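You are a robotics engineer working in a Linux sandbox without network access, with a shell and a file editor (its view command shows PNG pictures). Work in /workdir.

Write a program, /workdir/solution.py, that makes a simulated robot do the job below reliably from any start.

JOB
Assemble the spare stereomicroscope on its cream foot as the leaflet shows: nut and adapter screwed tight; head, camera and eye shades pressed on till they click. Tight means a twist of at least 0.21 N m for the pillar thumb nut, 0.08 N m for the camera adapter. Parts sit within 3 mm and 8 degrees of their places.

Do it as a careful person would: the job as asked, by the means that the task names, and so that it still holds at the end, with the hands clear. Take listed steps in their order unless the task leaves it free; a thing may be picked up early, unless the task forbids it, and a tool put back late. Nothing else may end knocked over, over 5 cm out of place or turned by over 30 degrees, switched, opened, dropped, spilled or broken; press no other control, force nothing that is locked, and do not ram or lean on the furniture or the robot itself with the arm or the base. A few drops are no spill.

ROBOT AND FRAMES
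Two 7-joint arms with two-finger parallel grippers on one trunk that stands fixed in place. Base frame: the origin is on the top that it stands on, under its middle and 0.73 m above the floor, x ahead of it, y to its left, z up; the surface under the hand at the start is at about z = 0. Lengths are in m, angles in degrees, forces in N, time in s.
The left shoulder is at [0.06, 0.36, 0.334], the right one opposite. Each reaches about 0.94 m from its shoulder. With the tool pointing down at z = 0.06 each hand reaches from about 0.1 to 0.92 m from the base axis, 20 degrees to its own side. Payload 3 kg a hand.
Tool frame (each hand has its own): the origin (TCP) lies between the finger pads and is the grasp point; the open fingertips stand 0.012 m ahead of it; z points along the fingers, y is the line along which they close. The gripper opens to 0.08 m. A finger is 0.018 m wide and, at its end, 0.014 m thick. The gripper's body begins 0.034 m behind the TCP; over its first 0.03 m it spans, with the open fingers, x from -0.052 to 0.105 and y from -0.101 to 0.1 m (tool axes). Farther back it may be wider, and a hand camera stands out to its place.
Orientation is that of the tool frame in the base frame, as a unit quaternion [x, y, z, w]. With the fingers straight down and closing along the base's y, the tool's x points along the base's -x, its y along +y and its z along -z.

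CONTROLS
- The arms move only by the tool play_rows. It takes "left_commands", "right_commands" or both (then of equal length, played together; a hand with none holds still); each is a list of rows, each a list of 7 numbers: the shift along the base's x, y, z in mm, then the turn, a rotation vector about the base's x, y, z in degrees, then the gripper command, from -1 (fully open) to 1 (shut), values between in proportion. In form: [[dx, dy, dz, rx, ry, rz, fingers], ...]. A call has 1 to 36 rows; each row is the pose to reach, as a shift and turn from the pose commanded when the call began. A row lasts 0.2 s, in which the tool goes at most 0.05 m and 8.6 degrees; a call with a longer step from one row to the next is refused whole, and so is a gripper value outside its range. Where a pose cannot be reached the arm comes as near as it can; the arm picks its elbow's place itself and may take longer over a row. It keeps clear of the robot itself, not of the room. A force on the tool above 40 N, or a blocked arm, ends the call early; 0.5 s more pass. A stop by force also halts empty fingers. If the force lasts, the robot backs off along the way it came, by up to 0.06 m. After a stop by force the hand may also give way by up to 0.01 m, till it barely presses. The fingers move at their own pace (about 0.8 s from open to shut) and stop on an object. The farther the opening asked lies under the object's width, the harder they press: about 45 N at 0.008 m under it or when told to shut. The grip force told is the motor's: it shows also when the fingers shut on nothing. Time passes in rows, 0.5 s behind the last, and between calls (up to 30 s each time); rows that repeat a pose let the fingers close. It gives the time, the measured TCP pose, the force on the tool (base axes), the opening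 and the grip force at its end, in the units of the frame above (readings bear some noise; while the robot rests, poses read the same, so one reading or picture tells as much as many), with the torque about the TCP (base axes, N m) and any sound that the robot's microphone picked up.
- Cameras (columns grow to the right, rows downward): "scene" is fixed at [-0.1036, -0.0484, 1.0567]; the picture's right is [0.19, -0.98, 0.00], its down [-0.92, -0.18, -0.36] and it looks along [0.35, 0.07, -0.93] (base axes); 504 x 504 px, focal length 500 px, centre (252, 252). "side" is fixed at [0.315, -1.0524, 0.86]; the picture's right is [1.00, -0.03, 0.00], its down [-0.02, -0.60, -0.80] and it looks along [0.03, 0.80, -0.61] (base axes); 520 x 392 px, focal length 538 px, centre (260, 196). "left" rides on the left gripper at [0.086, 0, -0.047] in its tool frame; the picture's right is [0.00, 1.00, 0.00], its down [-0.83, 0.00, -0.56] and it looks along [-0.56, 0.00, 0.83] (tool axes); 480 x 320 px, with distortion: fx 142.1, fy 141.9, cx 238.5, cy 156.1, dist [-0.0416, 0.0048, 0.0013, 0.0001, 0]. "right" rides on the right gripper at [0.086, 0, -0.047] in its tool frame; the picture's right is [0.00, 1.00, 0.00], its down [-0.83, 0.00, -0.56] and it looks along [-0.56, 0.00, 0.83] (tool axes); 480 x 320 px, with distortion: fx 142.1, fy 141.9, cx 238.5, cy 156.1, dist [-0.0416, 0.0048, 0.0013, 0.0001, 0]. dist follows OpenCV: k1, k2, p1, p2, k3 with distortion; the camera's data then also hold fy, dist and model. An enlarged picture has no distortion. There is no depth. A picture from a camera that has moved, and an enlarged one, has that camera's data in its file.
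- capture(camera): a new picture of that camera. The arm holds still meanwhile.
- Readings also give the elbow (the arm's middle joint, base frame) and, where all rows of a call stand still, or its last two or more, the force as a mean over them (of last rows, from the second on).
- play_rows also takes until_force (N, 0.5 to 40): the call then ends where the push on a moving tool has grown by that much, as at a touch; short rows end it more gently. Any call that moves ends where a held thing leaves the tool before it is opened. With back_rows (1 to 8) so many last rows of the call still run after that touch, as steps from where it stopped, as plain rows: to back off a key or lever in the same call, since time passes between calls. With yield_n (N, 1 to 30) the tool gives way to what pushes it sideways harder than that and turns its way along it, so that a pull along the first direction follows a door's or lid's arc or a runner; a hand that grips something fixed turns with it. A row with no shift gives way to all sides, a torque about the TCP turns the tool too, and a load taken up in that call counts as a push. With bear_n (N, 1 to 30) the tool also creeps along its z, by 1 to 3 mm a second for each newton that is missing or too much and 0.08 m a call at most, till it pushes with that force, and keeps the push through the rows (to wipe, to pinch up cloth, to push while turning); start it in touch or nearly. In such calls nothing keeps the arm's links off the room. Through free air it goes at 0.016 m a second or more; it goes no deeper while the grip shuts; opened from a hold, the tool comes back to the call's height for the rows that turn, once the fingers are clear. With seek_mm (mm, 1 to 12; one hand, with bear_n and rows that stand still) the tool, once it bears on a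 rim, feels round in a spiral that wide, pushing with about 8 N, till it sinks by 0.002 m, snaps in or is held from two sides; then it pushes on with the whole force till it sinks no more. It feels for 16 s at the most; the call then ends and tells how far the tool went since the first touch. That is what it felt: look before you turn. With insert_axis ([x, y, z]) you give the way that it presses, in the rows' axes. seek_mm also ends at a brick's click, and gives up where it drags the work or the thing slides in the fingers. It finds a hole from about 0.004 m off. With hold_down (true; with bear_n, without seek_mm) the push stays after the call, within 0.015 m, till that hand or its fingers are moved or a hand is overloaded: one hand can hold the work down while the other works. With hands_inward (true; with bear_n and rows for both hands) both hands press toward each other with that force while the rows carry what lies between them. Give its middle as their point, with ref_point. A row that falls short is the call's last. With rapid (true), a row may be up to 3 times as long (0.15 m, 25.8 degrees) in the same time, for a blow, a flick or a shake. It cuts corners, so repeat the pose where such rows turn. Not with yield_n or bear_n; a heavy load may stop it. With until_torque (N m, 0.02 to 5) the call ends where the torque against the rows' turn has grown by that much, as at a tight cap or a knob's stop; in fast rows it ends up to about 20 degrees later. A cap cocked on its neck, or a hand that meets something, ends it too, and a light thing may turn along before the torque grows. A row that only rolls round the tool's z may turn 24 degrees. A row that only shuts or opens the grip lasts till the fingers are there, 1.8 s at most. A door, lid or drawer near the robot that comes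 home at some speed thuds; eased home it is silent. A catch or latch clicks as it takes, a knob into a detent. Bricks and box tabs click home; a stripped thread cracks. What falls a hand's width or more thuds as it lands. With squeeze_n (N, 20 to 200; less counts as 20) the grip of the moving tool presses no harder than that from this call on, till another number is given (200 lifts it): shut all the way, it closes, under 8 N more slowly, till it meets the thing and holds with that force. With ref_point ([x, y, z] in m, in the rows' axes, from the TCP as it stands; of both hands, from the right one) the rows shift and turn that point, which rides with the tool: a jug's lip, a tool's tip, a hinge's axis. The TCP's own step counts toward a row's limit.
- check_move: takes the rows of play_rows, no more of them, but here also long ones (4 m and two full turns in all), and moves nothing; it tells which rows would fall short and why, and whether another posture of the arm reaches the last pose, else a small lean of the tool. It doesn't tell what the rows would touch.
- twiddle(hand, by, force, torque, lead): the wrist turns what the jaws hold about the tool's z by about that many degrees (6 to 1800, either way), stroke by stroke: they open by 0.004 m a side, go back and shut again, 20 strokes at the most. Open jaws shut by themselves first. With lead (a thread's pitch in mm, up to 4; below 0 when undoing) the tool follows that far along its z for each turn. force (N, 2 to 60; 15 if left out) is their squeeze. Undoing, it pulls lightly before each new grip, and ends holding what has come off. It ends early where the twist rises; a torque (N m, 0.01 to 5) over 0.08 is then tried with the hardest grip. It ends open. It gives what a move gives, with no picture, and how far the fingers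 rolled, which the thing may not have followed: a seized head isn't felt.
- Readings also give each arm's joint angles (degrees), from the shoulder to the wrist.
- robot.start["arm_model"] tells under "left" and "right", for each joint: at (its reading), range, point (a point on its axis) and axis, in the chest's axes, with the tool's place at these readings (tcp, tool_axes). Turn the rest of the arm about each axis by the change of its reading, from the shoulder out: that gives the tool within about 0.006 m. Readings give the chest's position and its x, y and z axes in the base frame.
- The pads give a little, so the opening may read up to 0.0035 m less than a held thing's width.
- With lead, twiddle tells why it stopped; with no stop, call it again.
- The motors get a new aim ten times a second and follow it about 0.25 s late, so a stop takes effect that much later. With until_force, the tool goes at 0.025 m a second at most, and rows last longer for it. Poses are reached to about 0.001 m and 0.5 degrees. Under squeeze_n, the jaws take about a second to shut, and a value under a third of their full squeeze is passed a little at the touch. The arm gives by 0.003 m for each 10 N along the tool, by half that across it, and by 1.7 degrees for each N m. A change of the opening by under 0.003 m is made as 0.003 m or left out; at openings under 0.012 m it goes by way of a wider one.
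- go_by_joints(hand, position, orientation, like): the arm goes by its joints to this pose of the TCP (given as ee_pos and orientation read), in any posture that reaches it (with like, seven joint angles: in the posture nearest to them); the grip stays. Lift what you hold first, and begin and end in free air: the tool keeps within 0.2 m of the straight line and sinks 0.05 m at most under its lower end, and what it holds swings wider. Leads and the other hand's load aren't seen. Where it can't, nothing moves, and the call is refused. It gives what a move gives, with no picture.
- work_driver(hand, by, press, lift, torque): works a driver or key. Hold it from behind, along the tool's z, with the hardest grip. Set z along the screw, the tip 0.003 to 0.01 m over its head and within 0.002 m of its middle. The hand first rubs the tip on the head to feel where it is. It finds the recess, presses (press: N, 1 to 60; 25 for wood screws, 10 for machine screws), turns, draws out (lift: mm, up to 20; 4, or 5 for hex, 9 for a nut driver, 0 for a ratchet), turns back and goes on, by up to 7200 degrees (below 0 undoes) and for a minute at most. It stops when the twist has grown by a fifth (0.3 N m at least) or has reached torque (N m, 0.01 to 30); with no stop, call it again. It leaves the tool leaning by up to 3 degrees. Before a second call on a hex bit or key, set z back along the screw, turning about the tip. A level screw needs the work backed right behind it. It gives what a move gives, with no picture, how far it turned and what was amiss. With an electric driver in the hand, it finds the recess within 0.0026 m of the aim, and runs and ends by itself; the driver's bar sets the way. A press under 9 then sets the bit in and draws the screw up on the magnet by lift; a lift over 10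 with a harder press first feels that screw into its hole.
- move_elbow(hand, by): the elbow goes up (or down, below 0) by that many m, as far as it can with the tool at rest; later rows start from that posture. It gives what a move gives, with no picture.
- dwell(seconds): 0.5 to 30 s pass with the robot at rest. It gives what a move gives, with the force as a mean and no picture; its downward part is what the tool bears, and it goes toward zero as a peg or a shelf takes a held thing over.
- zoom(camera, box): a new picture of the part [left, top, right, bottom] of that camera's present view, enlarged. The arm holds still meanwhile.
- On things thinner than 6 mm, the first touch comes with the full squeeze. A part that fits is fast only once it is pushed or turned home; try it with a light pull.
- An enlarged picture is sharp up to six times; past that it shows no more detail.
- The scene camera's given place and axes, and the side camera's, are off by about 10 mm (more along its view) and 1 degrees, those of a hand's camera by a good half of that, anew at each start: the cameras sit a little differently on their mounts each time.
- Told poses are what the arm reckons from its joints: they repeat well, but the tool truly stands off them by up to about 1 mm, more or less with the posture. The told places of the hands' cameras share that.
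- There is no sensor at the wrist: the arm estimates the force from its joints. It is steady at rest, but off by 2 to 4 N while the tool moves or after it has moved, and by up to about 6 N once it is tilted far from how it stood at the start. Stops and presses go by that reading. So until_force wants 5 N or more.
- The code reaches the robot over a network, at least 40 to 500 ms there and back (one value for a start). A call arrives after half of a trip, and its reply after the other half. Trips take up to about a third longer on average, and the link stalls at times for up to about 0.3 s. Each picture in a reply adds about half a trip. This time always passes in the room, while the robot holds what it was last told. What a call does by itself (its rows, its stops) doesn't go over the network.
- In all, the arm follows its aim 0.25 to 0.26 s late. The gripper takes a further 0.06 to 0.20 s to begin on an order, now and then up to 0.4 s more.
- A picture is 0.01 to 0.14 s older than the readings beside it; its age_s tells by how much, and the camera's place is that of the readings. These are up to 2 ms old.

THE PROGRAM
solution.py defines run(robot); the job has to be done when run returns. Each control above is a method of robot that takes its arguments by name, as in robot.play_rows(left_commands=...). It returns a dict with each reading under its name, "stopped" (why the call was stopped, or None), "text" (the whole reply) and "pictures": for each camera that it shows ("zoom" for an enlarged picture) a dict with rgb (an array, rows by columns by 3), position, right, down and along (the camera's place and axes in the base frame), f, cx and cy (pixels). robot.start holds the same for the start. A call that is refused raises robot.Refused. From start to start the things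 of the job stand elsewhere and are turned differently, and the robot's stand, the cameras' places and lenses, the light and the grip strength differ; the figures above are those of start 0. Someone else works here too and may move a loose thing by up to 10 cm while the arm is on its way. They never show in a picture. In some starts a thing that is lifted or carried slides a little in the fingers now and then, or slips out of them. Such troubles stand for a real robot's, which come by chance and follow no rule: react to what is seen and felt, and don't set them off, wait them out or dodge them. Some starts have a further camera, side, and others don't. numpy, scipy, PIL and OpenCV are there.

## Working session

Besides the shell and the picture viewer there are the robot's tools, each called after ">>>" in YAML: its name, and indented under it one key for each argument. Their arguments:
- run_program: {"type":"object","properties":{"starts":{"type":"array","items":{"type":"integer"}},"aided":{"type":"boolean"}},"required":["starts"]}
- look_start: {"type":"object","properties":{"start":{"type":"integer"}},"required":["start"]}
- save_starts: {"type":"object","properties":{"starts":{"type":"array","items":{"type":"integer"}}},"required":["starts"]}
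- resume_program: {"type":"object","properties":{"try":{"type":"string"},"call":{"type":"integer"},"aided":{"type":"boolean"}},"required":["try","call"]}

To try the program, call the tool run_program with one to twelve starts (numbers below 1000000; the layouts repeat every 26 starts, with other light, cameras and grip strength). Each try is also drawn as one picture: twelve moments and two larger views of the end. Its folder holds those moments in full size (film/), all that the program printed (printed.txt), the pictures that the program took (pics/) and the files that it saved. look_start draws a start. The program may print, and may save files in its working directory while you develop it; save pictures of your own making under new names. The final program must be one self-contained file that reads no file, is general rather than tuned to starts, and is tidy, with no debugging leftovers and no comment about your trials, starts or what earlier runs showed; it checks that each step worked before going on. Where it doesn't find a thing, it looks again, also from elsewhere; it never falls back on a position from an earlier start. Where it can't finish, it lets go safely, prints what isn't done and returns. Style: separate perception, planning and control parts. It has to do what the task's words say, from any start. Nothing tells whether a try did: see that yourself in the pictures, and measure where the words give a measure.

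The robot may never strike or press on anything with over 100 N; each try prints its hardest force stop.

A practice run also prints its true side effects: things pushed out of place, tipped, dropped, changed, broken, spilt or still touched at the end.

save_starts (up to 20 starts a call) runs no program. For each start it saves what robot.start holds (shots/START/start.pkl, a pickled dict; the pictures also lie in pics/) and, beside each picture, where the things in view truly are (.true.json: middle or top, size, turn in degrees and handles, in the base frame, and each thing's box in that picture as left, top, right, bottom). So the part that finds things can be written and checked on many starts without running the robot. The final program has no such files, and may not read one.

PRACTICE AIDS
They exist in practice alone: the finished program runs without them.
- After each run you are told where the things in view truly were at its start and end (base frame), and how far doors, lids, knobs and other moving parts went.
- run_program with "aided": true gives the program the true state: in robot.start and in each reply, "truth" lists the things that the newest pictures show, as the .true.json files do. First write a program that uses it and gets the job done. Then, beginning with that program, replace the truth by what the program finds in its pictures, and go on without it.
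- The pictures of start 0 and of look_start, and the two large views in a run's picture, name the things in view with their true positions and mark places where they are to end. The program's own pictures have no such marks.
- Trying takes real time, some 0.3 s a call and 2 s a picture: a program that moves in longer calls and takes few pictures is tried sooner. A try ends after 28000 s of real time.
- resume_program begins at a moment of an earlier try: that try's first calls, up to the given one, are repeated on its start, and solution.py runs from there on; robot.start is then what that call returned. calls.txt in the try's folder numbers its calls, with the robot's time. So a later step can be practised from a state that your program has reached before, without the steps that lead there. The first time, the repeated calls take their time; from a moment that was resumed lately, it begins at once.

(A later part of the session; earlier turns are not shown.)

```bash
cd /workdir; cat src/h_eyes.py src/i_mover.py src/k_handler.py
```

```text
# ======================================================================================
# Perception: the hand cameras
# ======================================================================================

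PALM = rod("robot", 1, -100, -34, core=(29, 100))
PAD = rod("robot", 1, -11, 12.5, core=(9, 6.3))
KNUCKLE = rod("robot", 1, -36, -9, core=(10, 13))


def hand_solids(opening):
    return [PALM] + [solid.moved(shift(y=side * (opening / 2 + offset)))
                     for side in (1, -1) for solid, offset in ((PAD, 7 * MM), (KNUCKLE, 20 * MM))]


@dataclass
class Sheet:
    """A stitched picture of the table, the camera's pose as it was told, and what of the robot was in the way."""
    picture: dict
    told: np.ndarray
    cover: list


@dataclass
class Sighting:
    """The camera's pose as it was told, the foot's pose in the camera's frame, and how much that counts."""
    told: np.ndarray
    seen: np.ndarray
    weight: np.ndarray


class HandCamera:
    """Takes enlarged pictures, and corrects the pose that is told with them by what calibration found."""
    POSE_SPREAD = np.array([0.3 * MM] * 3 + [np.radians(0.08)] * 3)
    MOUNT_SPREAD = np.array([6 * MM, 6 * MM, 10 * MM] + [np.radians(0.8)] * 3)

    def __init__(self, arm):
        self.arm = arm
        self.lens = arm.link.robot.start["pictures"][arm.hand]
        self.told_mounts = [inverse(arm.pose) @ camera_pose(self.lens)]
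        self.size = np.array(self.lens["rgb"].shape[1::-1])
        self.correction, self.wood = np.eye(4), None

    @property
    def mount(self):
        """The camera's pose in the tool frame."""
        first = self.told_mounts[0]
        return nudged(first, np.mean([twist_between(first, m) for m in self.told_mounts], axis=0)) @ self.correction

    def pixels_of(self, points):
        """Where points fall in the camera's present, distorted picture, and how far ahead of it they lie."""
        local = transform(inverse(self.arm.pose @ self.mount), points)
        flat = local[..., :2] / np.maximum(local[..., 2:], 1e-3)
        square = np.minimum((flat ** 2).sum(axis=-1, keepdims=True), 4.0)
        bend = 1 + self.lens["dist"][0] * square + self.lens["dist"][1] * square ** 2
        return (self.lens["cx"], self.lens["cy"]) + self.lens["f"] * bend * flat, local[..., 2]

    def box_at(self, middle, share):
        """The box round a pixel that takes this share of the picture's width."""
        half = np.clip(share, 1 / 6, 1) * self.size / 2
        middle = np.clip(middle, half, self.size - half)
        return [int(round(edge)) for edge in (*middle - half, *middle + half)]

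    def box_round(self, point, radius):
        middle, depth = self.pixels_of(point)
        distance = np.linalg.norm(point - (self.arm.pose @ self.mount)[:3, 3])
        return self.box_at(middle, 2 * radius * self.lens["f"] * distance / max(depth, 0.01) ** 2 / self.size[1])

    def zoom(self, box):
        picture = self.arm.link.call("zoom", camera=self.arm.hand, box=box)["pictures"]["zoom"]
        self.told_mounts.append(inverse(self.arm.pose) @ camera_pose(picture))
        return picture

    def scan(self, low, high, cover):
        """A sheet of a rectangle of the table, as far as the camera sees it past the fingers."""
        spots = np.array([(x, y, 0) for x in np.arange(low[0], high[0], 0.02) for y in np.arange(low[1], high[1], 0.02)])
        pixels, depths = self.pixels_of(spots)
        pixels = pixels[(depths > 0) & ((pixels > 0) & (pixels < self.size * (1, 0.64))).all(axis=1)]
        share = 0.27
        stride = 0.92 * share * self.size
        cells, counts = np.unique((pixels - pixels.min(axis=0)) // stride, axis=0, return_counts=True)
        tiles = [self.zoom(self.box_at(pixels.min(axis=0) + (cell + 0.5) * stride, share)) for cell in cells[counts > 12]]
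        picture = stitched(tiles, low, high)
        self.wood = wood_tone(picture)
        return Sheet(picture, camera_pose(tiles[0]), cover + placed(hand_solids(self.arm.opening), self.arm.pose))

    def overview(self, sheet):
        pose = sheet.told @ self.correction @ inverse(sheet.told) @ camera_pose(sheet.picture)
        return View(sheet.picture, pose, sheet.cover, wood_tone(sheet.picture))

    def look(self, point, radius):
        picture = self.zoom(self.box_round(point, radius))
        view = View(picture, camera_pose(picture) @ self.correction, wood=self.wood)
        return view.behind(placed(hand_solids(self.arm.opening), self.tool_in(view)))

    def tool_in(self, view):
        return view.pose @ inverse(self.mount)

    def aimed(self, point, distance, bearing, slant, lean):
        """The tool pose from which the camera sees a point from `slant` off the vertical, with the tool at `lean`."""
        pose = turn(z=bearing) @ turn(y=-lean) @ FINGERS_DOWN
        back = (turn(z=bearing) @ turn(y=-slant))[:3, 2]
        pose[:3, 3] = point + distance * back - (pose @ self.mount)[:3, 3]
        return pose

    def calibrate(self, sightings, foot):
        """Finds the correction under which all the sightings put the foot in one place on the table.
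        Returns how far the worst of them stays beside that place."""
        def unpack(x):
            return nudged(np.eye(4), x[:6]), foot.pose @ shift(*x[6:8]) @ turn(z=np.degrees(x[8]))

        def misses(x):
            correction, place = unpack(x)
            return np.concatenate([s.weight @ twist_between(s.told @ correction @ s.seen, place) for s in sightings]
                                  + [x[:6] / self.MOUNT_SPREAD])

        self.correction, foot.pose = unpack(least_squares(misses, np.zeros(9), loss="soft_l1", x_scale=0.01).x)
        return max(gap(levelled(s.told @ self.correction @ s.seen), foot.pose) for s in sightings)

    def sighting(self, view, fit):
        spread = np.linalg.inv(fit.information + np.eye(6)) + np.diag(self.POSE_SPREAD ** 2)
        return Sighting(view.pose @ inverse(self.correction), inverse(view.pose) @ fit.pose,
                        np.linalg.cholesky(np.linalg.inv(spread)).T)

# ======================================================================================
# Control: taking the arms through the room
# ======================================================================================

@dataclass
class Load:
    part: Part
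    grip: Grip
    in_tool: np.ndarray     # the part's pose in the tool frame
    place: Approach         # where it is to go
    failures: int = 0


def other_hand(hand):
    return HANDS[1 - HANDS.index(hand)]


class Mover:
    """Routes one arm at a time through free air. The other one is parked first, unless it is steadying the work."""

    def __init__(self, link, bench):
        self.link, self.bench = link, bench
        self.arms = {hand: Arm(link, hand) for hand in HANDS}
        self.loads = dict.fromkeys(HANDS)
        self.exits = dict.fromkeys(HANDS)       # for a hand in a dock, the pose from which it went in
        self.steadying = None

    def planner(self, hand, *without, other_posture=None):
        """A planner for one arm. Unless told otherwise, the other one is taken to be parked if it need not stay."""
        other = self.arms[other_hand(hand)]
        if other_posture is None:
            other_posture = other.posture if other.hand == self.steadying else PARKED
        frames, gripper = other.kinematics.frames(other_posture), hand_balls(other.opening)
        centres = np.vstack([link_centres(frames, other.kinematics.side), carried(frames[-1], gripper)])
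        posts = [post(x, y, r, z - r, z + r) for (x, y, z), r in zip(centres, np.append(LINK_RADII, gripper[:, 3]))]
        return Planner(self.arms[hand].kinematics, self.bench.blocks(*without) + posts)

    def planners(self, *without):
        return {hand: self.planner(hand, *without) for hand in HANDS if hand != self.steadying}

    def balls(self, hand):
        arm, load = self.arms[hand], self.loads[hand]
        balls = hand_balls(max(arm.opening, arm.asked_opening))
        if load is None:
            return balls
        hull = transform(load.in_tool, load.part.kind.outline)
        return np.vstack([balls, np.column_stack([hull, np.full(len(hull), 3 * MM)])])

    def route(self, hand, posture):
        """Takes an arm to a posture. Tells whether there was a free way."""
        arm = self.arms[hand]
        planner = self.planner(hand, other_posture=self.arms[other_hand(hand)].posture)
        stages = Router(planner, arm.posture, posture, self.balls(hand)).way()
        for path, end in stages or ():
            arm.follow(path)
            arm.take_posture(end)
        return bool(stages)

    def park(self, hand):
        arm = self.arms[hand]
        if gap(arm.pose, arm.kinematics.tool(PARKED)) > 0.03 and not self.route(hand, PARKED):
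            raise Trouble(f"the {hand} arm has no free way to its parking place")

    def make_room(self, hand):
        if other_hand(hand) != self.steadying:
            self.park(other_hand(hand))

    def arrive(self, hand, approach):
        """Takes a hand to the far end of a dock."""
        self.make_room(hand)
        if not self.route(hand, approach.posture):
            raise Trouble(f"the {hand} arm has no free way")
        self.exits[hand] = self.arms[hand].aim

    def withdraw(self, hand):
        """Takes a hand straight out of its dock, slowly at first and without turning it."""
        arm, exit = self.arms[hand], self.exits[hand]
        if exit is not None:
            end = arm.aim.copy()
            end[:3, 3] = exit[:3, 3]
            near = blend(arm.aim, end, min(0.03 / max(gap(arm.aim, end), 1e-6), 1))
            arm.follow(fine_path([arm.aim, near], 0.008)[1:] + fine_path([near, end])[1:])
            self.exits[hand] = None

    def visit(self, hand, poses):
        """Goes to the least awkward of some tool poses in free air. Tells whether one could be reached."""
        self.make_room(hand)
        planner, now, options = self.planner(hand), self.arms[hand].posture, []
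        for pose in poses:
            if planner.hand_clearance(pose, self.balls(hand)) > 0.025:
                cost, postures = planner.best_run([pose])
                options += [(cost + np.abs(postures[0] - now).max() / 200, postures[0])] if cost < 6 else []
        return any(self.route(hand, posture) for _, posture in sorted(options, key=lambda o: o[0])[:3])

# ======================================================================================
# Control: taking, fitting, pressing and screwing
# ======================================================================================

class Handler:
    """Does the hands' work, and checks by look and feel that each piece of it came off."""

    def __init__(self, mover, observer):
        self.mover, self.observer, self.bench, self.link = mover, observer, mover.bench, mover.link

    def measure(self, views, part, step):
        if part is self.bench.perched:
            self.observer.find_on_seat(views[-1], step)
        else:
            self.observer.find_loose(views, part, 0.015 if len(views) == 1 else 0)

    def reach(self, hand, grip, approach, part, step):
        """Puts the open fingers round a part, after measuring it from afar and from close by."""
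        arm, way = self.mover.arms[hand], approach.way
        arm.asked_opening = min(grip.width + approach.dock.gape, FULLY_OPEN)
        self.mover.arrive(hand, approach)
        views = [self.observer.look(hand, part.centre, part.kind.radius + 0.025)]
        self.measure(views, part, step)
        tool = part.pose @ approach.turn @ grip.tool
        hover = ((transform(part.pose, part.kind.hull) - tool[:3, 3]) @ way).max() + 0.028
        arm.move(along(tool, way, hover))
        views.append(self.observer.look(hand, part.centre, part.kind.radius + 0.01))
        self.measure(views, part, step)
        tool = part.pose @ approach.turn @ grip.tool
        arm.move(arm.steered(along(tool, way, hover - 0.008)))
        arm.touch(tool, 8, 0.005)
        if gap(arm.pose, tool) > 4 * MM:
            raise Surprise(f"the fingers met something on their way to the {part.kind.name}")

    def grasp(self, hand, grip, name):
        arm = self.mover.arms[hand]
        opening = arm.asked_opening
        arm.close()
        if not arm.grasps(grip.width):
            closed = arm.opening
            arm.open(opening)
            raise Surprise(f"the fingers closed to {closed / MM:.0f} mm, which does not fit the {name}")

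    def pick(self, transfer, part, step):
        hand, arm = transfer.hand, self.mover.arms[transfer.hand]
        self.reach(hand, transfer.grip, transfer.pick, part, step)
        in_tool = inverse(arm.pose) @ part.pose @ transfer.pick.turn
        self.grasp(hand, transfer.grip, part.kind.name)
        self.bench.forget(part)
        self.mover.loads[hand] = Load(part, transfer.grip, in_tool, transfer.place)
        self.mover.withdraw(hand)

    def check_hold(self, hand):
        load = self.mover.loads[hand]
        if not self.mover.arms[hand].grasps(load.grip.width):
            raise Surprise(f"the {load.part.kind.name} is no longer between the fingers")

    def release(self, hand, gape):
        self.mover.arms[hand].open(self.mover.arms[hand].opening + gape)
        self.mover.loads[hand] = None
        self.mover.withdraw(hand)

    def set_down(self, hand):
        """Leaves the held part on the table, at the place planned for it."""
        arm, load = self.mover.arms[hand], self.mover.loads[hand]
        self.mover.arrive(hand, load.place)
        self.check_hold(hand)
        self.observer.look(hand, transform(arm.pose @ load.in_tool, load.part.kind.centre), load.part.kind.radius + 0.015)
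        pose = load.place.dock.pose @ load.place.turn
        tool = pose @ inverse(load.in_tool)
        arm.move(along(tool, UP, 0.015))
        arm.touch(along(tool, UP, -0.008), 6)
        load.part.pose = pose
        self.bench.loose.append(load.part)
        self.release(hand, load.place.dock.gape)

    def aim_at_seat(self, hand, step, height):
        """The tool pose that holds the load so many mm above its seat."""
        load = self.mover.loads[hand]
        return self.bench.seat(step) @ load.place.turn @ mm(z=height) @ inverse(load.in_tool)

    def height(self, hand, step):
        """How many mm the load is above its seat."""
        return (inverse(self.bench.seat(step)) @ self.mover.arms[hand].pose @ self.mover.loads[hand].in_tool)[2, 3] / MM

    def bring(self, hand, step):
        """Holds the load just short of its parent, in line with its seat."""
        arm, load = self.mover.arms[hand], self.mover.loads[hand]
        self.mover.arrive(hand, load.place)
        self.check_hold(hand)
        mouth = transform(self.bench.seat(step), (0, 0, step.entry * MM))
        views = [self.observer.look(hand, mouth - 0.02 * UP, 0.1)]
        self.observer.find_assembly(views[0])
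        self.observer.find_seat(views, step, True)
        arm.move(self.aim_at_seat(hand, step, step.entry + 16))
        mouth = transform(self.bench.seat(step), (0, 0, (step.entry - 10) * MM))
        held = transform(arm.pose @ load.in_tool, step.kind.centre)
        views.append(self.observer.look(hand, (mouth + held) / 2, step.kind.radius + 0.02))
        self.observer.find_seat(views, step, False)
        self.check_hold(hand)
        for height in (9, 4):
            arm.move(arm.steered(self.aim_at_seat(hand, step, step.entry + height)))

    def insert(self, hand, step):
        """Pushes the load lightly onto its parent, and feels for the hole if it meets a rim."""
        arm, way = self.mover.arms[hand], self.bench.seat(step)[:3, 2]
        goal, enough = (step.stop, 60) if step.action == "slide" else (-5, step.stop + 2.5)
        for attempt in range(3):
            if attempt:
                arm.seek(-way)
            arm.touch(self.aim_at_seat(hand, step, goal), 7, 0.002)
            self.check_hold(hand)
            if self.height(hand, step) < enough:
                return
        raise Trouble(f"the {step.kind.name} stays {self.height(hand, step):.0f} mm above its seat")

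    def press(self, hand, step, clicks):
        """Pushes harder and harder till there have been more clicks than `clicks`."""
        for force in np.append(np.arange(10, step.effort, 4), [step.effort] * 2):
            if self.link.clicks == clicks:
                self.mover.arms[hand].feel(self.aim_at_seat(hand, step, -14), float(force), 0.002)
        if self.link.clicks == clicks:
            raise Trouble(f"the {step.kind.name} did not click")

    def mount(self, hand, step):
        """Fits the load and lets go of it."""
        self.bring(hand, step)
        clicks = self.link.clicks
        self.insert(hand, step)
        if step.action == "press":
            self.press(hand, step, clicks)
        self.release(hand, self.mover.loads[hand].place.dock.gape)

    def inspect(self, hand, step):
        """Looks at this step's part on its parent. Returns its pose relative to its seat."""
        centre = transform(self.bench.seat(step), step.kind.centre)
        self.observer.find_on_seat(self.observer.look(hand, centre, step.kind.radius + 0.035), step)
        return inverse(self.bench.seat(step)) @ self.bench.perched.pose

    def steady_head(self, hand, grip, approach, offset):
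        """Takes hold of the head from the side and brings it back from an offset to its place."""
        arm, head = self.mover.arms[hand], self.bench.find(HEAD)
        arm.asked_opening = min(grip.width + approach.dock.gape, FULLY_OPEN)
        self.mover.arrive(hand, approach)
        tool = head.pose @ grip.tool
        arm.move(along(tool, approach.way, 0.03))
        arm.touch(tool, 7)
        if gap(arm.pose, tool) > 4 * MM:
            raise Surprise("the fingers met something on their way to the head")
        self.grasp(hand, grip, head.kind.name)
        self.mover.steadying = hand
        goal = head.pose @ inverse(offset)
        arm.follow([pose @ inverse(head.pose) @ arm.aim for pose in fine_path([head.pose, goal], MM, 3)[1:]])
        swing = goal @ inverse(head.pose)
        self.bench.move_from(head, swing)
        self.bench.head_turn, self.mover.exits[hand] = 0.0, swing @ self.mover.exits[hand]

    def free_head(self):
        hand, self.mover.steadying = self.mover.steadying, None
        if hand:
            self.release(hand, 0.02)

    def screw(self, hand, approach, step):
        """Turns a part that sits on its thread till the twist has risen to the step's effort."""
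        arm = self.mover.arms[hand]
        self.reach(hand, SCREWING_GRIPS[step.kind], approach, self.bench.perched, step)
        height = (inverse(self.bench.seat(step)) @ self.bench.perched.pose)[2, 3] / MM
        tight = arm.twiddle(360 * (np.clip(height, 0, step.stop) / step.pitch + 2.5), step.effort, step.pitch)
        self.mover.withdraw(hand)
        self.free_head()
        return tight
```

```bash
cd /workdir; cat src/j_observer.py src/c_wsurvey.py
```

```text
# ======================================================================================
# Perception: keeping the model of the bench up to date
# ======================================================================================

class Observer:
    """Measures single parts from close by."""
    LEAST_SUPPORT = 0.28

    def __init__(self, mover):
        self.mover, self.bench = mover, mover.bench
        self.cameras = {hand: HandCamera(arm) for hand, arm in mover.arms.items()}

    def look(self, hand, point, radius):
        """A view of the surroundings of a point. Where the hand holds something, that is measured too."""
        view, load = self.cameras[hand].look(point, radius), self.mover.loads[hand]
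        if self.mover.steadying:
            arm = self.mover.arms[self.mover.steadying]
            view = view.behind(placed(hand_solids(arm.opening), arm.pose))
        if load:
            self.find_load(view, load, self.cameras[hand].tool_in(view))
            view = view.behind(load.part.solids)
        return view

    def find_load(self, view, load, tool):
        """A held part is where it was gripped, unless the view shows better that it slid between the pads."""
        part = Part(load.part.kind, tool @ load.in_tool)
        steady = relocate([view], part, (0.5, 0.7, 0.5, 0.3, 0.7, 0.3), tool)
        slid = relocate([view], part, (3, 0.7, 3, 0.5, 6, 0.5), tool, 0.012, range(-24, 25, 6), ((0, 0, 1), (1, 0, 0)))
        load.part.pose = (slid if slid.support > steady.support + 0.05 else steady).pose
        load.in_tool = inverse(tool) @ load.part.pose

    def among_others(self, views, parts):
        """The views with every other part nearby as cover."""
        cover = [solid for other in self.bench.parts() for solid in other.solids
                 if other not in parts and np.linalg.norm(other.centre - parts[0].centre) < 0.16 + other.kind.radius]
        return [view.behind(cover) for view in views]

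    def bears_out(self, view, part):
        support = relocate([view], part, (0.7, 0.7, 0.7, 0.3, 0.3, 0.7)).support
        return support > self.LEAST_SUPPORT and view.colour_match(part) > 0.25

    def find_loose(self, views, part, reach):
        """Finds a part on the table near where it was; raises Trouble if the newest view does not show it."""
        views = self.among_others(views, [part])
        swings = range(-12, 13, 4) if part.kind.period or abs(part.pose[2, 2]) < 0.9 else (0,)
        part.pose = relocate(views, part, (4, 4, 0.4, 0.2, 0.2, 4), None, reach, swings).pose
        if not self.bears_out(views[-1], part):
            self.bench.forget(part)
            raise Surprise(f"the {part.kind.name} is not where it was")

    def find_assembly(self, view):
        """Finds the foot, with all that is on it, near where it was."""
        self.bench.reseat()
        whole = joined(self.bench.fitted, self.bench.foot.pose)
        fit = relocate(self.among_others([view], self.bench.fitted), whole, (3, 3, 0.3, 0.1, 0.1, 2), whole.pose,
                       0.008, (-3, 0, 3))
        if fit.support < 0.2:
            raise Surprise("the microscope is not where it was")
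        self.bench.foot.pose = levelled(fit.pose)
        self.bench.reseat()

    def find_fitted(self, views, part, roughly):
        """Finds a fitted part within its play, and moves the parts fitted after it along."""
        play = 0.5 + 1.5 * self.bench.level(part.kind)
        swings = range(-24, 25, 4) if part.kind is HEAD and roughly else (0,)
        tilt = 1.0 if part.kind is EYEPIECE else 0.25
        doubt = (min(play, 2), min(play, 2), 0.5, tilt, tilt, 2 if part.kind.period else 0.01)
        reach = play * MM if roughly and play > 2 else 0
        change = relocate(self.among_others(views, [part]), part, doubt, part.pose, reach, swings).pose @ inverse(part.pose)
        self.bench.move_from(part, change)
        if part.kind is HEAD:
            self.bench.head_turn = wrap(heading(part.pose) - heading(self.bench.foot.pose))

    def find_seat(self, views, step, roughly):
        """Finds the part that takes this step's part, by way of the head if that carries it."""
        if self.bench.level(step.parent) > self.bench.level(HEAD):
            self.find_fitted(views, self.bench.find(HEAD), roughly)
            roughly = False
        self.find_fitted(views, self.bench.parent(step), roughly)

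    def head_offset(self):
        """Goes to look at the microscope with each hand. Returns the head's pose relative to its place over the foot."""
        foot, head, offsets = self.bench.foot, self.bench.find(HEAD), []
        for (hand, camera), side in zip(self.cameras.items(), (-90, 90)):
            if self.mover.visit(hand, [camera.aimed(head.centre, 0.22, side + aside, 22, 0) for aside in (0, -30, 30, -60, 60)]):
                view = self.look(hand, head.centre - 0.06 * UP, 0.13)
                self.find_assembly(view)
                foot.pose = levelled(relocate(self.among_others([view], [foot]), foot, (2, 2, 0.2, 0.03, 0.03, 1), foot.pose).pose)
                self.bench.reseat()
                self.find_fitted([view], head, True)
                offsets.append(twist_between(self.bench.seat(HEAD_STEP), head.pose))
        if not offsets:
            raise Trouble("no hand can get a view of the head")
        return levelled(nudged(np.eye(4), np.mean(offsets, axis=0)))

    def find_on_seat(self, view, step):
        """Finds this step's part on its seat or on the way in; raises Trouble if the view does not show it there."""
        part = self.bench.perched = self.bench.perched or Part(step.kind, self.bench.seat(step))
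        if step.kind is not HEAD:
            self.find_seat([view], step, True)
        seat = self.bench.seat(step)
        view, = self.among_others([view], [part])
        swings = range(-40, 41, 5) if step.kind in (CLIP, HEAD) else (0,)
        poses = [seat @ mm(z=height) @ turn(z=swing) for height in range(0, int(step.entry) + 4, 2) for swing in swings]
        part.pose = search(view, step.kind.solids, poses, 1.5 * MM, seat[:3, :2].T).pose
        part.pose = relocate([view], part, (0.8, 0.8, 3, 1.5, 1.5, 3 if step.kind.period else 0.01), part.pose).pose
        if not self.bears_out(view, part):
            self.bench.perched = None
            raise Surprise(f"the {step.kind.name} is not to be seen on its seat")


# From where the table is scanned: the hand, its camera's place, the tool's lean and two corners of what it covers.
STATIONS = (("left", (0.34, 0.42, 0.55), -13, (0.0, 0.0), (0.85, 0.85)),
            ("left", (0.26, 0.14, 0.55), -16, (-0.08, -0.25), (0.7, 0.6)),
            ("right", (0.26, -0.12, 0.55), -16, (-0.08, -0.55), (0.7, 0.3)),
            ("right", (0.36, -0.36, 0.55), -13, (0.0, -0.62), (0.85, 0.1)))
OTHER_PLACES = ((0, 0, 0), (0.12, -0.05, 0), (-0.03, -0.1, 0.03))

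# From where the foot is seen for calibration: bearing, slant, the tool's lean and distance.
FOOT_VIEWS = ((0, 25, 0, 0.28), (-70, 45, 5, 0.27), (-140, 25, 0, 0.28),
              (180, 40, 15, 0.25), (140, 25, 0, 0.22), (70, 45, 5, 0.27))


def walls(low, high):
    """The walls behind and left of the top. What lies right of the part that was seen is taken to be in use, and
    no arm is to reach round the back of the camera's pole."""
    return [box((high[0], -2, 0), (2, 2, 2)), box((-1, high[1], 0), (2, 2, 2)), box((-1, -0.01, 0), (-0.15, 0.01, 2)),
            box((-0.15, -0.01, 0), (-0.05, 0.01, 0.5)),
            box((-1, -2, 0), (2, low[1], 0.3 if low[1] < -0.59 else 2))]


def unseen(height):
    return box((0.12, -1, 0), (1, 1, height))


class Surveyor:
    """Finds out what is on the bench, at first and whenever a part has gone astray."""

    def __init__(self, mover, cameras):
        self.mover, self.bench, self.cameras = mover, mover.bench, cameras
        self.top = None

    def scan(self, stations=STATIONS, offset=(0, 0, 0)):
        """Pairs of a hand and its sheet, one for each station that an empty hand can reach."""
        sheets = []
        for hand, eye, lean, low, high in stations:
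            camera = self.cameras[hand]
            if not self.mover.loads[hand] and self.mover.visit(hand, [camera.aimed(np.add(eye, offset), 0, 0, 0, lean)]):
                links = [solid for arm in self.mover.arms.values() for solid in arm_solids(arm.kinematics, arm.posture)]
                sheets.append((hand, camera.scan(low, high, [link for link in links if link.at[2, 3] < eye[2] - 0.1])))
        return sheets

    def overviews(self, sheets):
        return [self.cameras[hand].overview(sheet) for hand, sheet in sheets]

    def find_easel(self, views, spot, reach, turns):
        finder = Finder(views, [Part(STAND, np.eye(4))] + self.bench.fitted, self.top)
        merit, pose = finder.locate(EASEL, np.eye(4), spot, reach, turns)
        if merit > 0:
            self.bench.fixtures[1:] = [Part(EASEL, pose)]

    def find_foot(self, views):
        """The foot in the view that shows it best, or None. Before calibration the views do not agree."""
        found = [candidate for view in views for finder in [Finder([view], self.bench.fixtures, self.top)]
                 for spot, radius in finder.blobs() for candidate in finder.candidates([FOOT], spot, radius, False)
                 if finder.in_sight(candidate[1])]
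        return max(found, key=lambda candidate: candidate[0], default=(0, None))[1]

    def follow_microscope(self, views, least):
        """Looks for the foot, with all that is on it, within a shove of where it was. Tells whether it has moved by
        more than `least`."""
        self.bench.reseat()
        foot = self.bench.foot
        whole, turns = joined(self.bench.fitted, foot.pose), heading(foot.pose) + np.arange(-42, 43, 7)
        merit, pose = Finder(views, self.bench.fixtures, self.top).locate(whole.kind, np.eye(4), foot.pose[:2, 3], 0.12, turns)
        change = levelled(pose) @ inverse(foot.pose)
        moved = merit > 0.15 and max(gap(change @ corner, corner) for corner in (foot.pose @ mm(y=y) for y in (-80, 80))) > least
        if moved:
            self.bench.move_from(foot, change)
        return moved

    def sight_foot(self, hand, bearing, slant, lean, distance, roughly):
        """The view and the fit of the foot from one side; None if the hand cannot get there."""
        camera, foot = self.cameras[hand], self.bench.foot
        if not self.mover.visit(hand, [camera.aimed(foot.centre - 0.03 * UP, distance + more, bearing + aside, slant, lean)
                                       for more in (0, 0.05) for aside in (0, -20, 20)]):
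            return None
        view = camera.look(foot.centre - 0.02 * UP, 0.12)
        depths, swings = (range(-18, 19, 9), range(-4, 5, 2)) if roughly else ((-6, 0, 6), (0,))
        poses = [along(foot.pose @ turn(z=swing), view.pose[:3, 2], depth * MM) for depth in depths for swing in swings]
        fit = refine([view], FOOT.solids, search(view, FOOT.solids, poses, 0.025).pose, (8, 8, 15, 2, 2, 2))
        return view, refine([view], FOOT.solids, fit.pose, (8, 8, 15, 2, 2, 2))

    def calibrate(self, hand):
        """Calibrates a camera on the foot. Tells whether the foot stayed in one place meanwhile."""
        camera, sightings = self.cameras[hand], []
        for side in FOOT_VIEWS:
            view, fit = self.sight_foot(hand, *side, not sightings) or (None, None)
            if fit and fit.support > 0.3:
                sightings.append(camera.sighting(view, fit))
                if camera.calibrate(sightings, self.bench.foot) > 5 * MM:
                    camera.calibrate(sightings[-1:], self.bench.foot)
                    return False
            elif fit and self.follow_microscope(self.overviews(self.scan([STATIONS[1 + HANDS.index(hand)]])), 0.02):
                return False
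        if len(sightings) < 3:
            raise Trouble(f"the {hand} camera did not see the foot from enough sides")
        return True

    def explore(self):
        """Finds the walls, the leaflet and the foot, calibrates the cameras on the foot, and finds the parts."""
        for arm in self.mover.arms.values():
            arm.move(shift(-0.04, 0, 0.14) @ arm.aim)
        reached = np.max([arm.pose[:2, 3] for arm in self.mover.arms.values()], axis=0) + (0.08, 0.13)
        self.bench.room = [unseen(0.3)] + walls((0, -1), np.maximum(reached, (0.7, 0.57)))
        sheets, foot = [], None
        for offset in OTHER_PLACES:
            sheets += self.scan(offset=offset)
            views = self.overviews(sheets)
            self.top = bench_top(views)
            self.find_easel(views, (self.top[1, 0] - 0.21, 0.05), 0.3, np.arange(-24, 25, 6))
            foot = self.find_foot(views)
            if foot:
                break
        else:
            raise Trouble("the microscope's foot is not to be seen")
        self.bench.fitted, first_place = [foot], foot.pose
        self.bench.room = [unseen(0.14)] + walls(*self.top)
        for hand in reversed(HANDS):
            if not any(self.calibrate(hand) for _ in range(4)):
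                raise Trouble("the microscope's foot does not stay in one place")
        views = self.overviews(self.scan() if gap(foot.pose, first_place) > 0.025 else sheets)
        self.top = bench_top(views)
        for easel in self.bench.fixtures[1:]:
            self.find_easel(views, easel.pose[:2, 3], 0.05, heading(easel.pose) + np.arange(-8, 9, 4))
        self.bench.room = walls(*self.top)
        self.bench.loose = Finder(views, self.bench.parts(), self.top).gather(self.missing())

    def missing(self):
        """The kinds of the parts whose places are not known."""
        known = Counter(part.kind for part in self.bench.parts() + [load.part for load in self.mover.loads.values() if load])
        return list((Counter(step.kind for step in LEAFLET) - known).elements())

    def update(self, views):
        """Forgets the parts that the views show to be gone, and looks for all that are missing."""
        finder = Finder(views, self.bench.fixtures + self.bench.fitted, self.top)
        self.bench.loose = [part for part in self.bench.loose if not finder.in_sight(part) or finder.confirms(part)]
        finder.note(self.bench.loose)
        self.bench.loose += finder.gather(self.missing(), any_rest=True)

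    def review(self, kind):
        """Scans the table again, and then from other places, till there is a part of this kind to go on with."""
        for offset in OTHER_PLACES:
            views = self.overviews(self.scan(offset=offset))
            if views:
                self.follow_microscope(views, 6 * MM)
                self.update(views)
            if kind not in self.missing() or any(part.kind is kind for part in self.bench.loose):
                return
        raise Trouble(f"the {kind.name} is not to be seen anywhere")

# ======================================================================================
# Perception: finding things in pictures that look down on the bench
# ======================================================================================

def wood_tone(picture):
    """The logarithms of the usual red, green and blue of the bench's wood."""
    tones = np.log(picture["rgb"][picture["known"] > 0] + 8.0)
    return np.median(tones[tones[:, 0] - tones[:, 2] > 0.45], axis=0).astype(np.float32)


def bench_top(views):
    """The lowest and the highest corner of the wooden top, as far as the views show it."""
    spots = []
    for view in views:
        wood = cv2.erode(((view.colouring(GROUNDS)[0] > 0.7) & view.known).astype(np.uint8), np.ones((7, 7), np.uint8))
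        spots.append(view.on_level(np.argwhere(wood)[:, ::-1])[:, :2])
    return np.percentile(np.concatenate(spots), (0.2, 99.8), axis=0) + [[-4 * MM], [4 * MM]]


class Finder:
    """Finds parts by their colours and then by their edges. What has been found covers its share of the views."""
    STRICT, LENIENT, LEAST_MERIT = 0.56, 0.44, 0.22

    def __init__(self, views, known, top):
        self.views = [view.behind(()) for view in views if view.paint_maps.size]
        self.free, self.least_match = [], self.STRICT
        for view in self.views:
            spots = view.on_level(np.indices(view.size).T)[..., :2]
            self.free.append(((spots > top[0]) & (spots < top[1])).all(axis=2))
        self.note(known)

    def note(self, parts):
        self.maps = []
        for view, free in zip(self.views, self.free):
            view.cover = view.cover + [solid for part in parts for solid in part.solids]
            free &= view.open_pixels()
            self.maps.append(np.pad(np.where(free, view.paint_maps - 0.5, 0), ((0, 0), (1, 1), (1, 1))))

    def sweep(self, kind, pose, shifts):
        """The number of a part's patches in the views and, for each shift of it, their surplus of matches."""
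        surplus, count = np.zeros(len(shifts)), 1
        for view, maps in zip(self.views, self.maps):
            middle = view.project(transform(pose, kind.centre))
            if (np.abs(middle - view.size / 2) - view.size / 2).max() > (kind.radius + shifts.max()) / MM:
                continue
            points, paints = view.patches(kind, pose)
            pixels = view.project(points)
            flow = np.array([view.project(points + MM * axis) - pixels for axis in np.eye(3)[:2]]) / MM
            places = (pixels + 1 + (shifts @ flow.reshape(2, -1)).reshape(len(shifts), -1, 2)).astype(int)
            places = np.clip(places, 0, view.size + 1)
            surplus += maps[paints, places[..., 1], places[..., 0]].sum(axis=1)
            count += np.count_nonzero(view.shows(pixels))
        return count, surplus

    def match(self, kind, pose):
        """How well the part's colours match the views, from 0 to 1."""
        count, surplus = self.sweep(kind, pose, np.zeros((1, 2)))
        return 0.5 + surplus[0] / count

    def in_sight(self, part):
        """Whether one of the views shows most of the place where a part was."""
        for view, free in zip(self.views, self.free):
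            pixels = view.project(view.patches(part.kind, part.pose)[0])
            columns, rows = np.clip(pixels, 0, view.size - 1).astype(int).T
            if free[rows, columns].mean() > 0.8:
                return True
        return False

    def confirms(self, part):
        fit = relocate(self.views, part, (3, 3, 0.3, 0.1, 0.1, 3))
        return self.match(part.kind, fit.pose) > self.LENIENT and fit.support > self.LEAST_MERIT

    def scan(self, kind, poses, reach, step):
        """The pose that matches best, among these shifted over the table by up to `reach`."""
        steps = np.arange(-int(reach / step), int(reach / step) + 1) * step
        shifts = np.stack(np.meshgrid(steps, steps), axis=-1).reshape(-1, 2)
        surplus = np.array([self.sweep(kind, pose, shifts)[1] for pose in poses])
        index, best = np.unravel_index(surplus.argmax(), surplus.shape)
        return shift(*shifts[best]) @ poses[index]

    def sharpen(self, kind, rest, pose, step, turning):
        """Improves a rough pose by colours and then by edges. The merit is the product of match and support."""
        if self.match(kind, pose) < self.least_match - 0.05:
            return 0.0, pose
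        while step > 2.5 * MM:
            step /= 2
            swings = np.arange(-2, 3) * np.degrees(step / kind.radius) if turning else (0,)
            upright = pose @ inverse(rest)
            pose = self.scan(kind, [upright @ turn(z=angle) @ rest for angle in swings], 2.1 * step, step)
        if self.match(kind, pose) < self.least_match:
            return 0.0, pose
        fit = relocate(self.views, Part(kind, pose), (5, 5, 0.3, 0.1, 0.1, 5))
        return fit.support * self.match(kind, fit.pose), fit.pose

    def locate(self, kind, rest, spot, reach, turns=None):
        """The merit and the pose of the likeliest fit near a spot. Each quarter of a turn gets its own chance."""
        step = np.clip(kind.radius / 6, 4 * MM, 20 * MM)
        if turns is None:
            period = kind.period if abs(rest[2, 2]) > 0.99 else 360
            turns = np.arange(0, period or 1, np.degrees(2 * step / kind.radius))
        rough = [self.scan(kind, [shift(*spot) @ turn(z=angle) @ rest for angle in quarter], reach, step)
                 for quarter in np.array_split(turns, int(np.ptp(turns) // 90) + 1)]
        best = max(self.match(kind, pose) for pose in rough)
        return max((self.sharpen(kind, rest, pose, step, len(turns) > 1)
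                    for pose in rough if self.match(kind, pose) > best - 0.08), key=lambda fit: fit[0])

    def blobs(self):
        """The patches of foreground over the bench that nothing covers yet, those seen most steeply first."""
        found, square = [], np.ones((7, 7), np.uint8)
        for view, free in zip(self.views, self.free):
            mask = cv2.erode(np.uint8(free), square) * (view.foreground > 0.5)
            mask = cv2.morphologyEx(mask, cv2.MORPH_OPEN, square[:4, :4])
            count, labels, sizes, _ = cv2.connectedComponentsWithStats(mask)
            for label in 1 + np.flatnonzero(sizes[1:, cv2.CC_STAT_AREA] > 110):
                middle, radius = cv2.minEnclosingCircle(cv2.findNonZero(np.uint8(labels == label)))
                spot = view.on_level(middle, 0.02)[:2]
                if radius < 180:
                    found.append((np.linalg.norm(spot - view.eye[:2]), spot, radius * MM))
        return [(spot, radius) for _, spot, radius in sorted(found, key=lambda blob: blob[0])]

    def candidates(self, kinds, spot, radius, any_rest):
        """Each kind of part that could make a blob, with its merit."""
        for kind in dict.fromkeys(kinds):
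            if radius > 0.45 * kind.radius:
                for rest in kind.rests if any_rest else [kind.usual_rest]:
                    merit, pose = self.locate(kind, rest, spot, abs(radius - 0.8 * kind.radius) + 0.008)
                    if merit > self.LEAST_MERIT:
                        yield merit, Part(kind, pose)

    def gather(self, kinds, any_rest=False):
        """As many as can be found of these parts: the plain ones first, then what fits the blobs left over."""
        kinds, found = list(kinds), []
        for self.least_match in (self.STRICT, self.LENIENT):
            tried, before = [], -1
            while kinds and len(found) > before:
                candidates, before = [], len(found)
                for spot, radius in self.blobs():
                    if all(np.linalg.norm(spot - other) > 0.018 or abs(radius - size) > 0.012 for other, size in tried):
                        tried.append((spot, radius))
                        candidates += self.candidates(kinds, spot, radius, any_rest)
                for _, part in sorted(candidates, key=lambda candidate: -candidate[0]):
                    if part.kind in kinds and not any(part.overlaps(other) for other in found):
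                        kinds.remove(part.kind)
                        found.append(part)
                self.note(found[before:])
        return found
```

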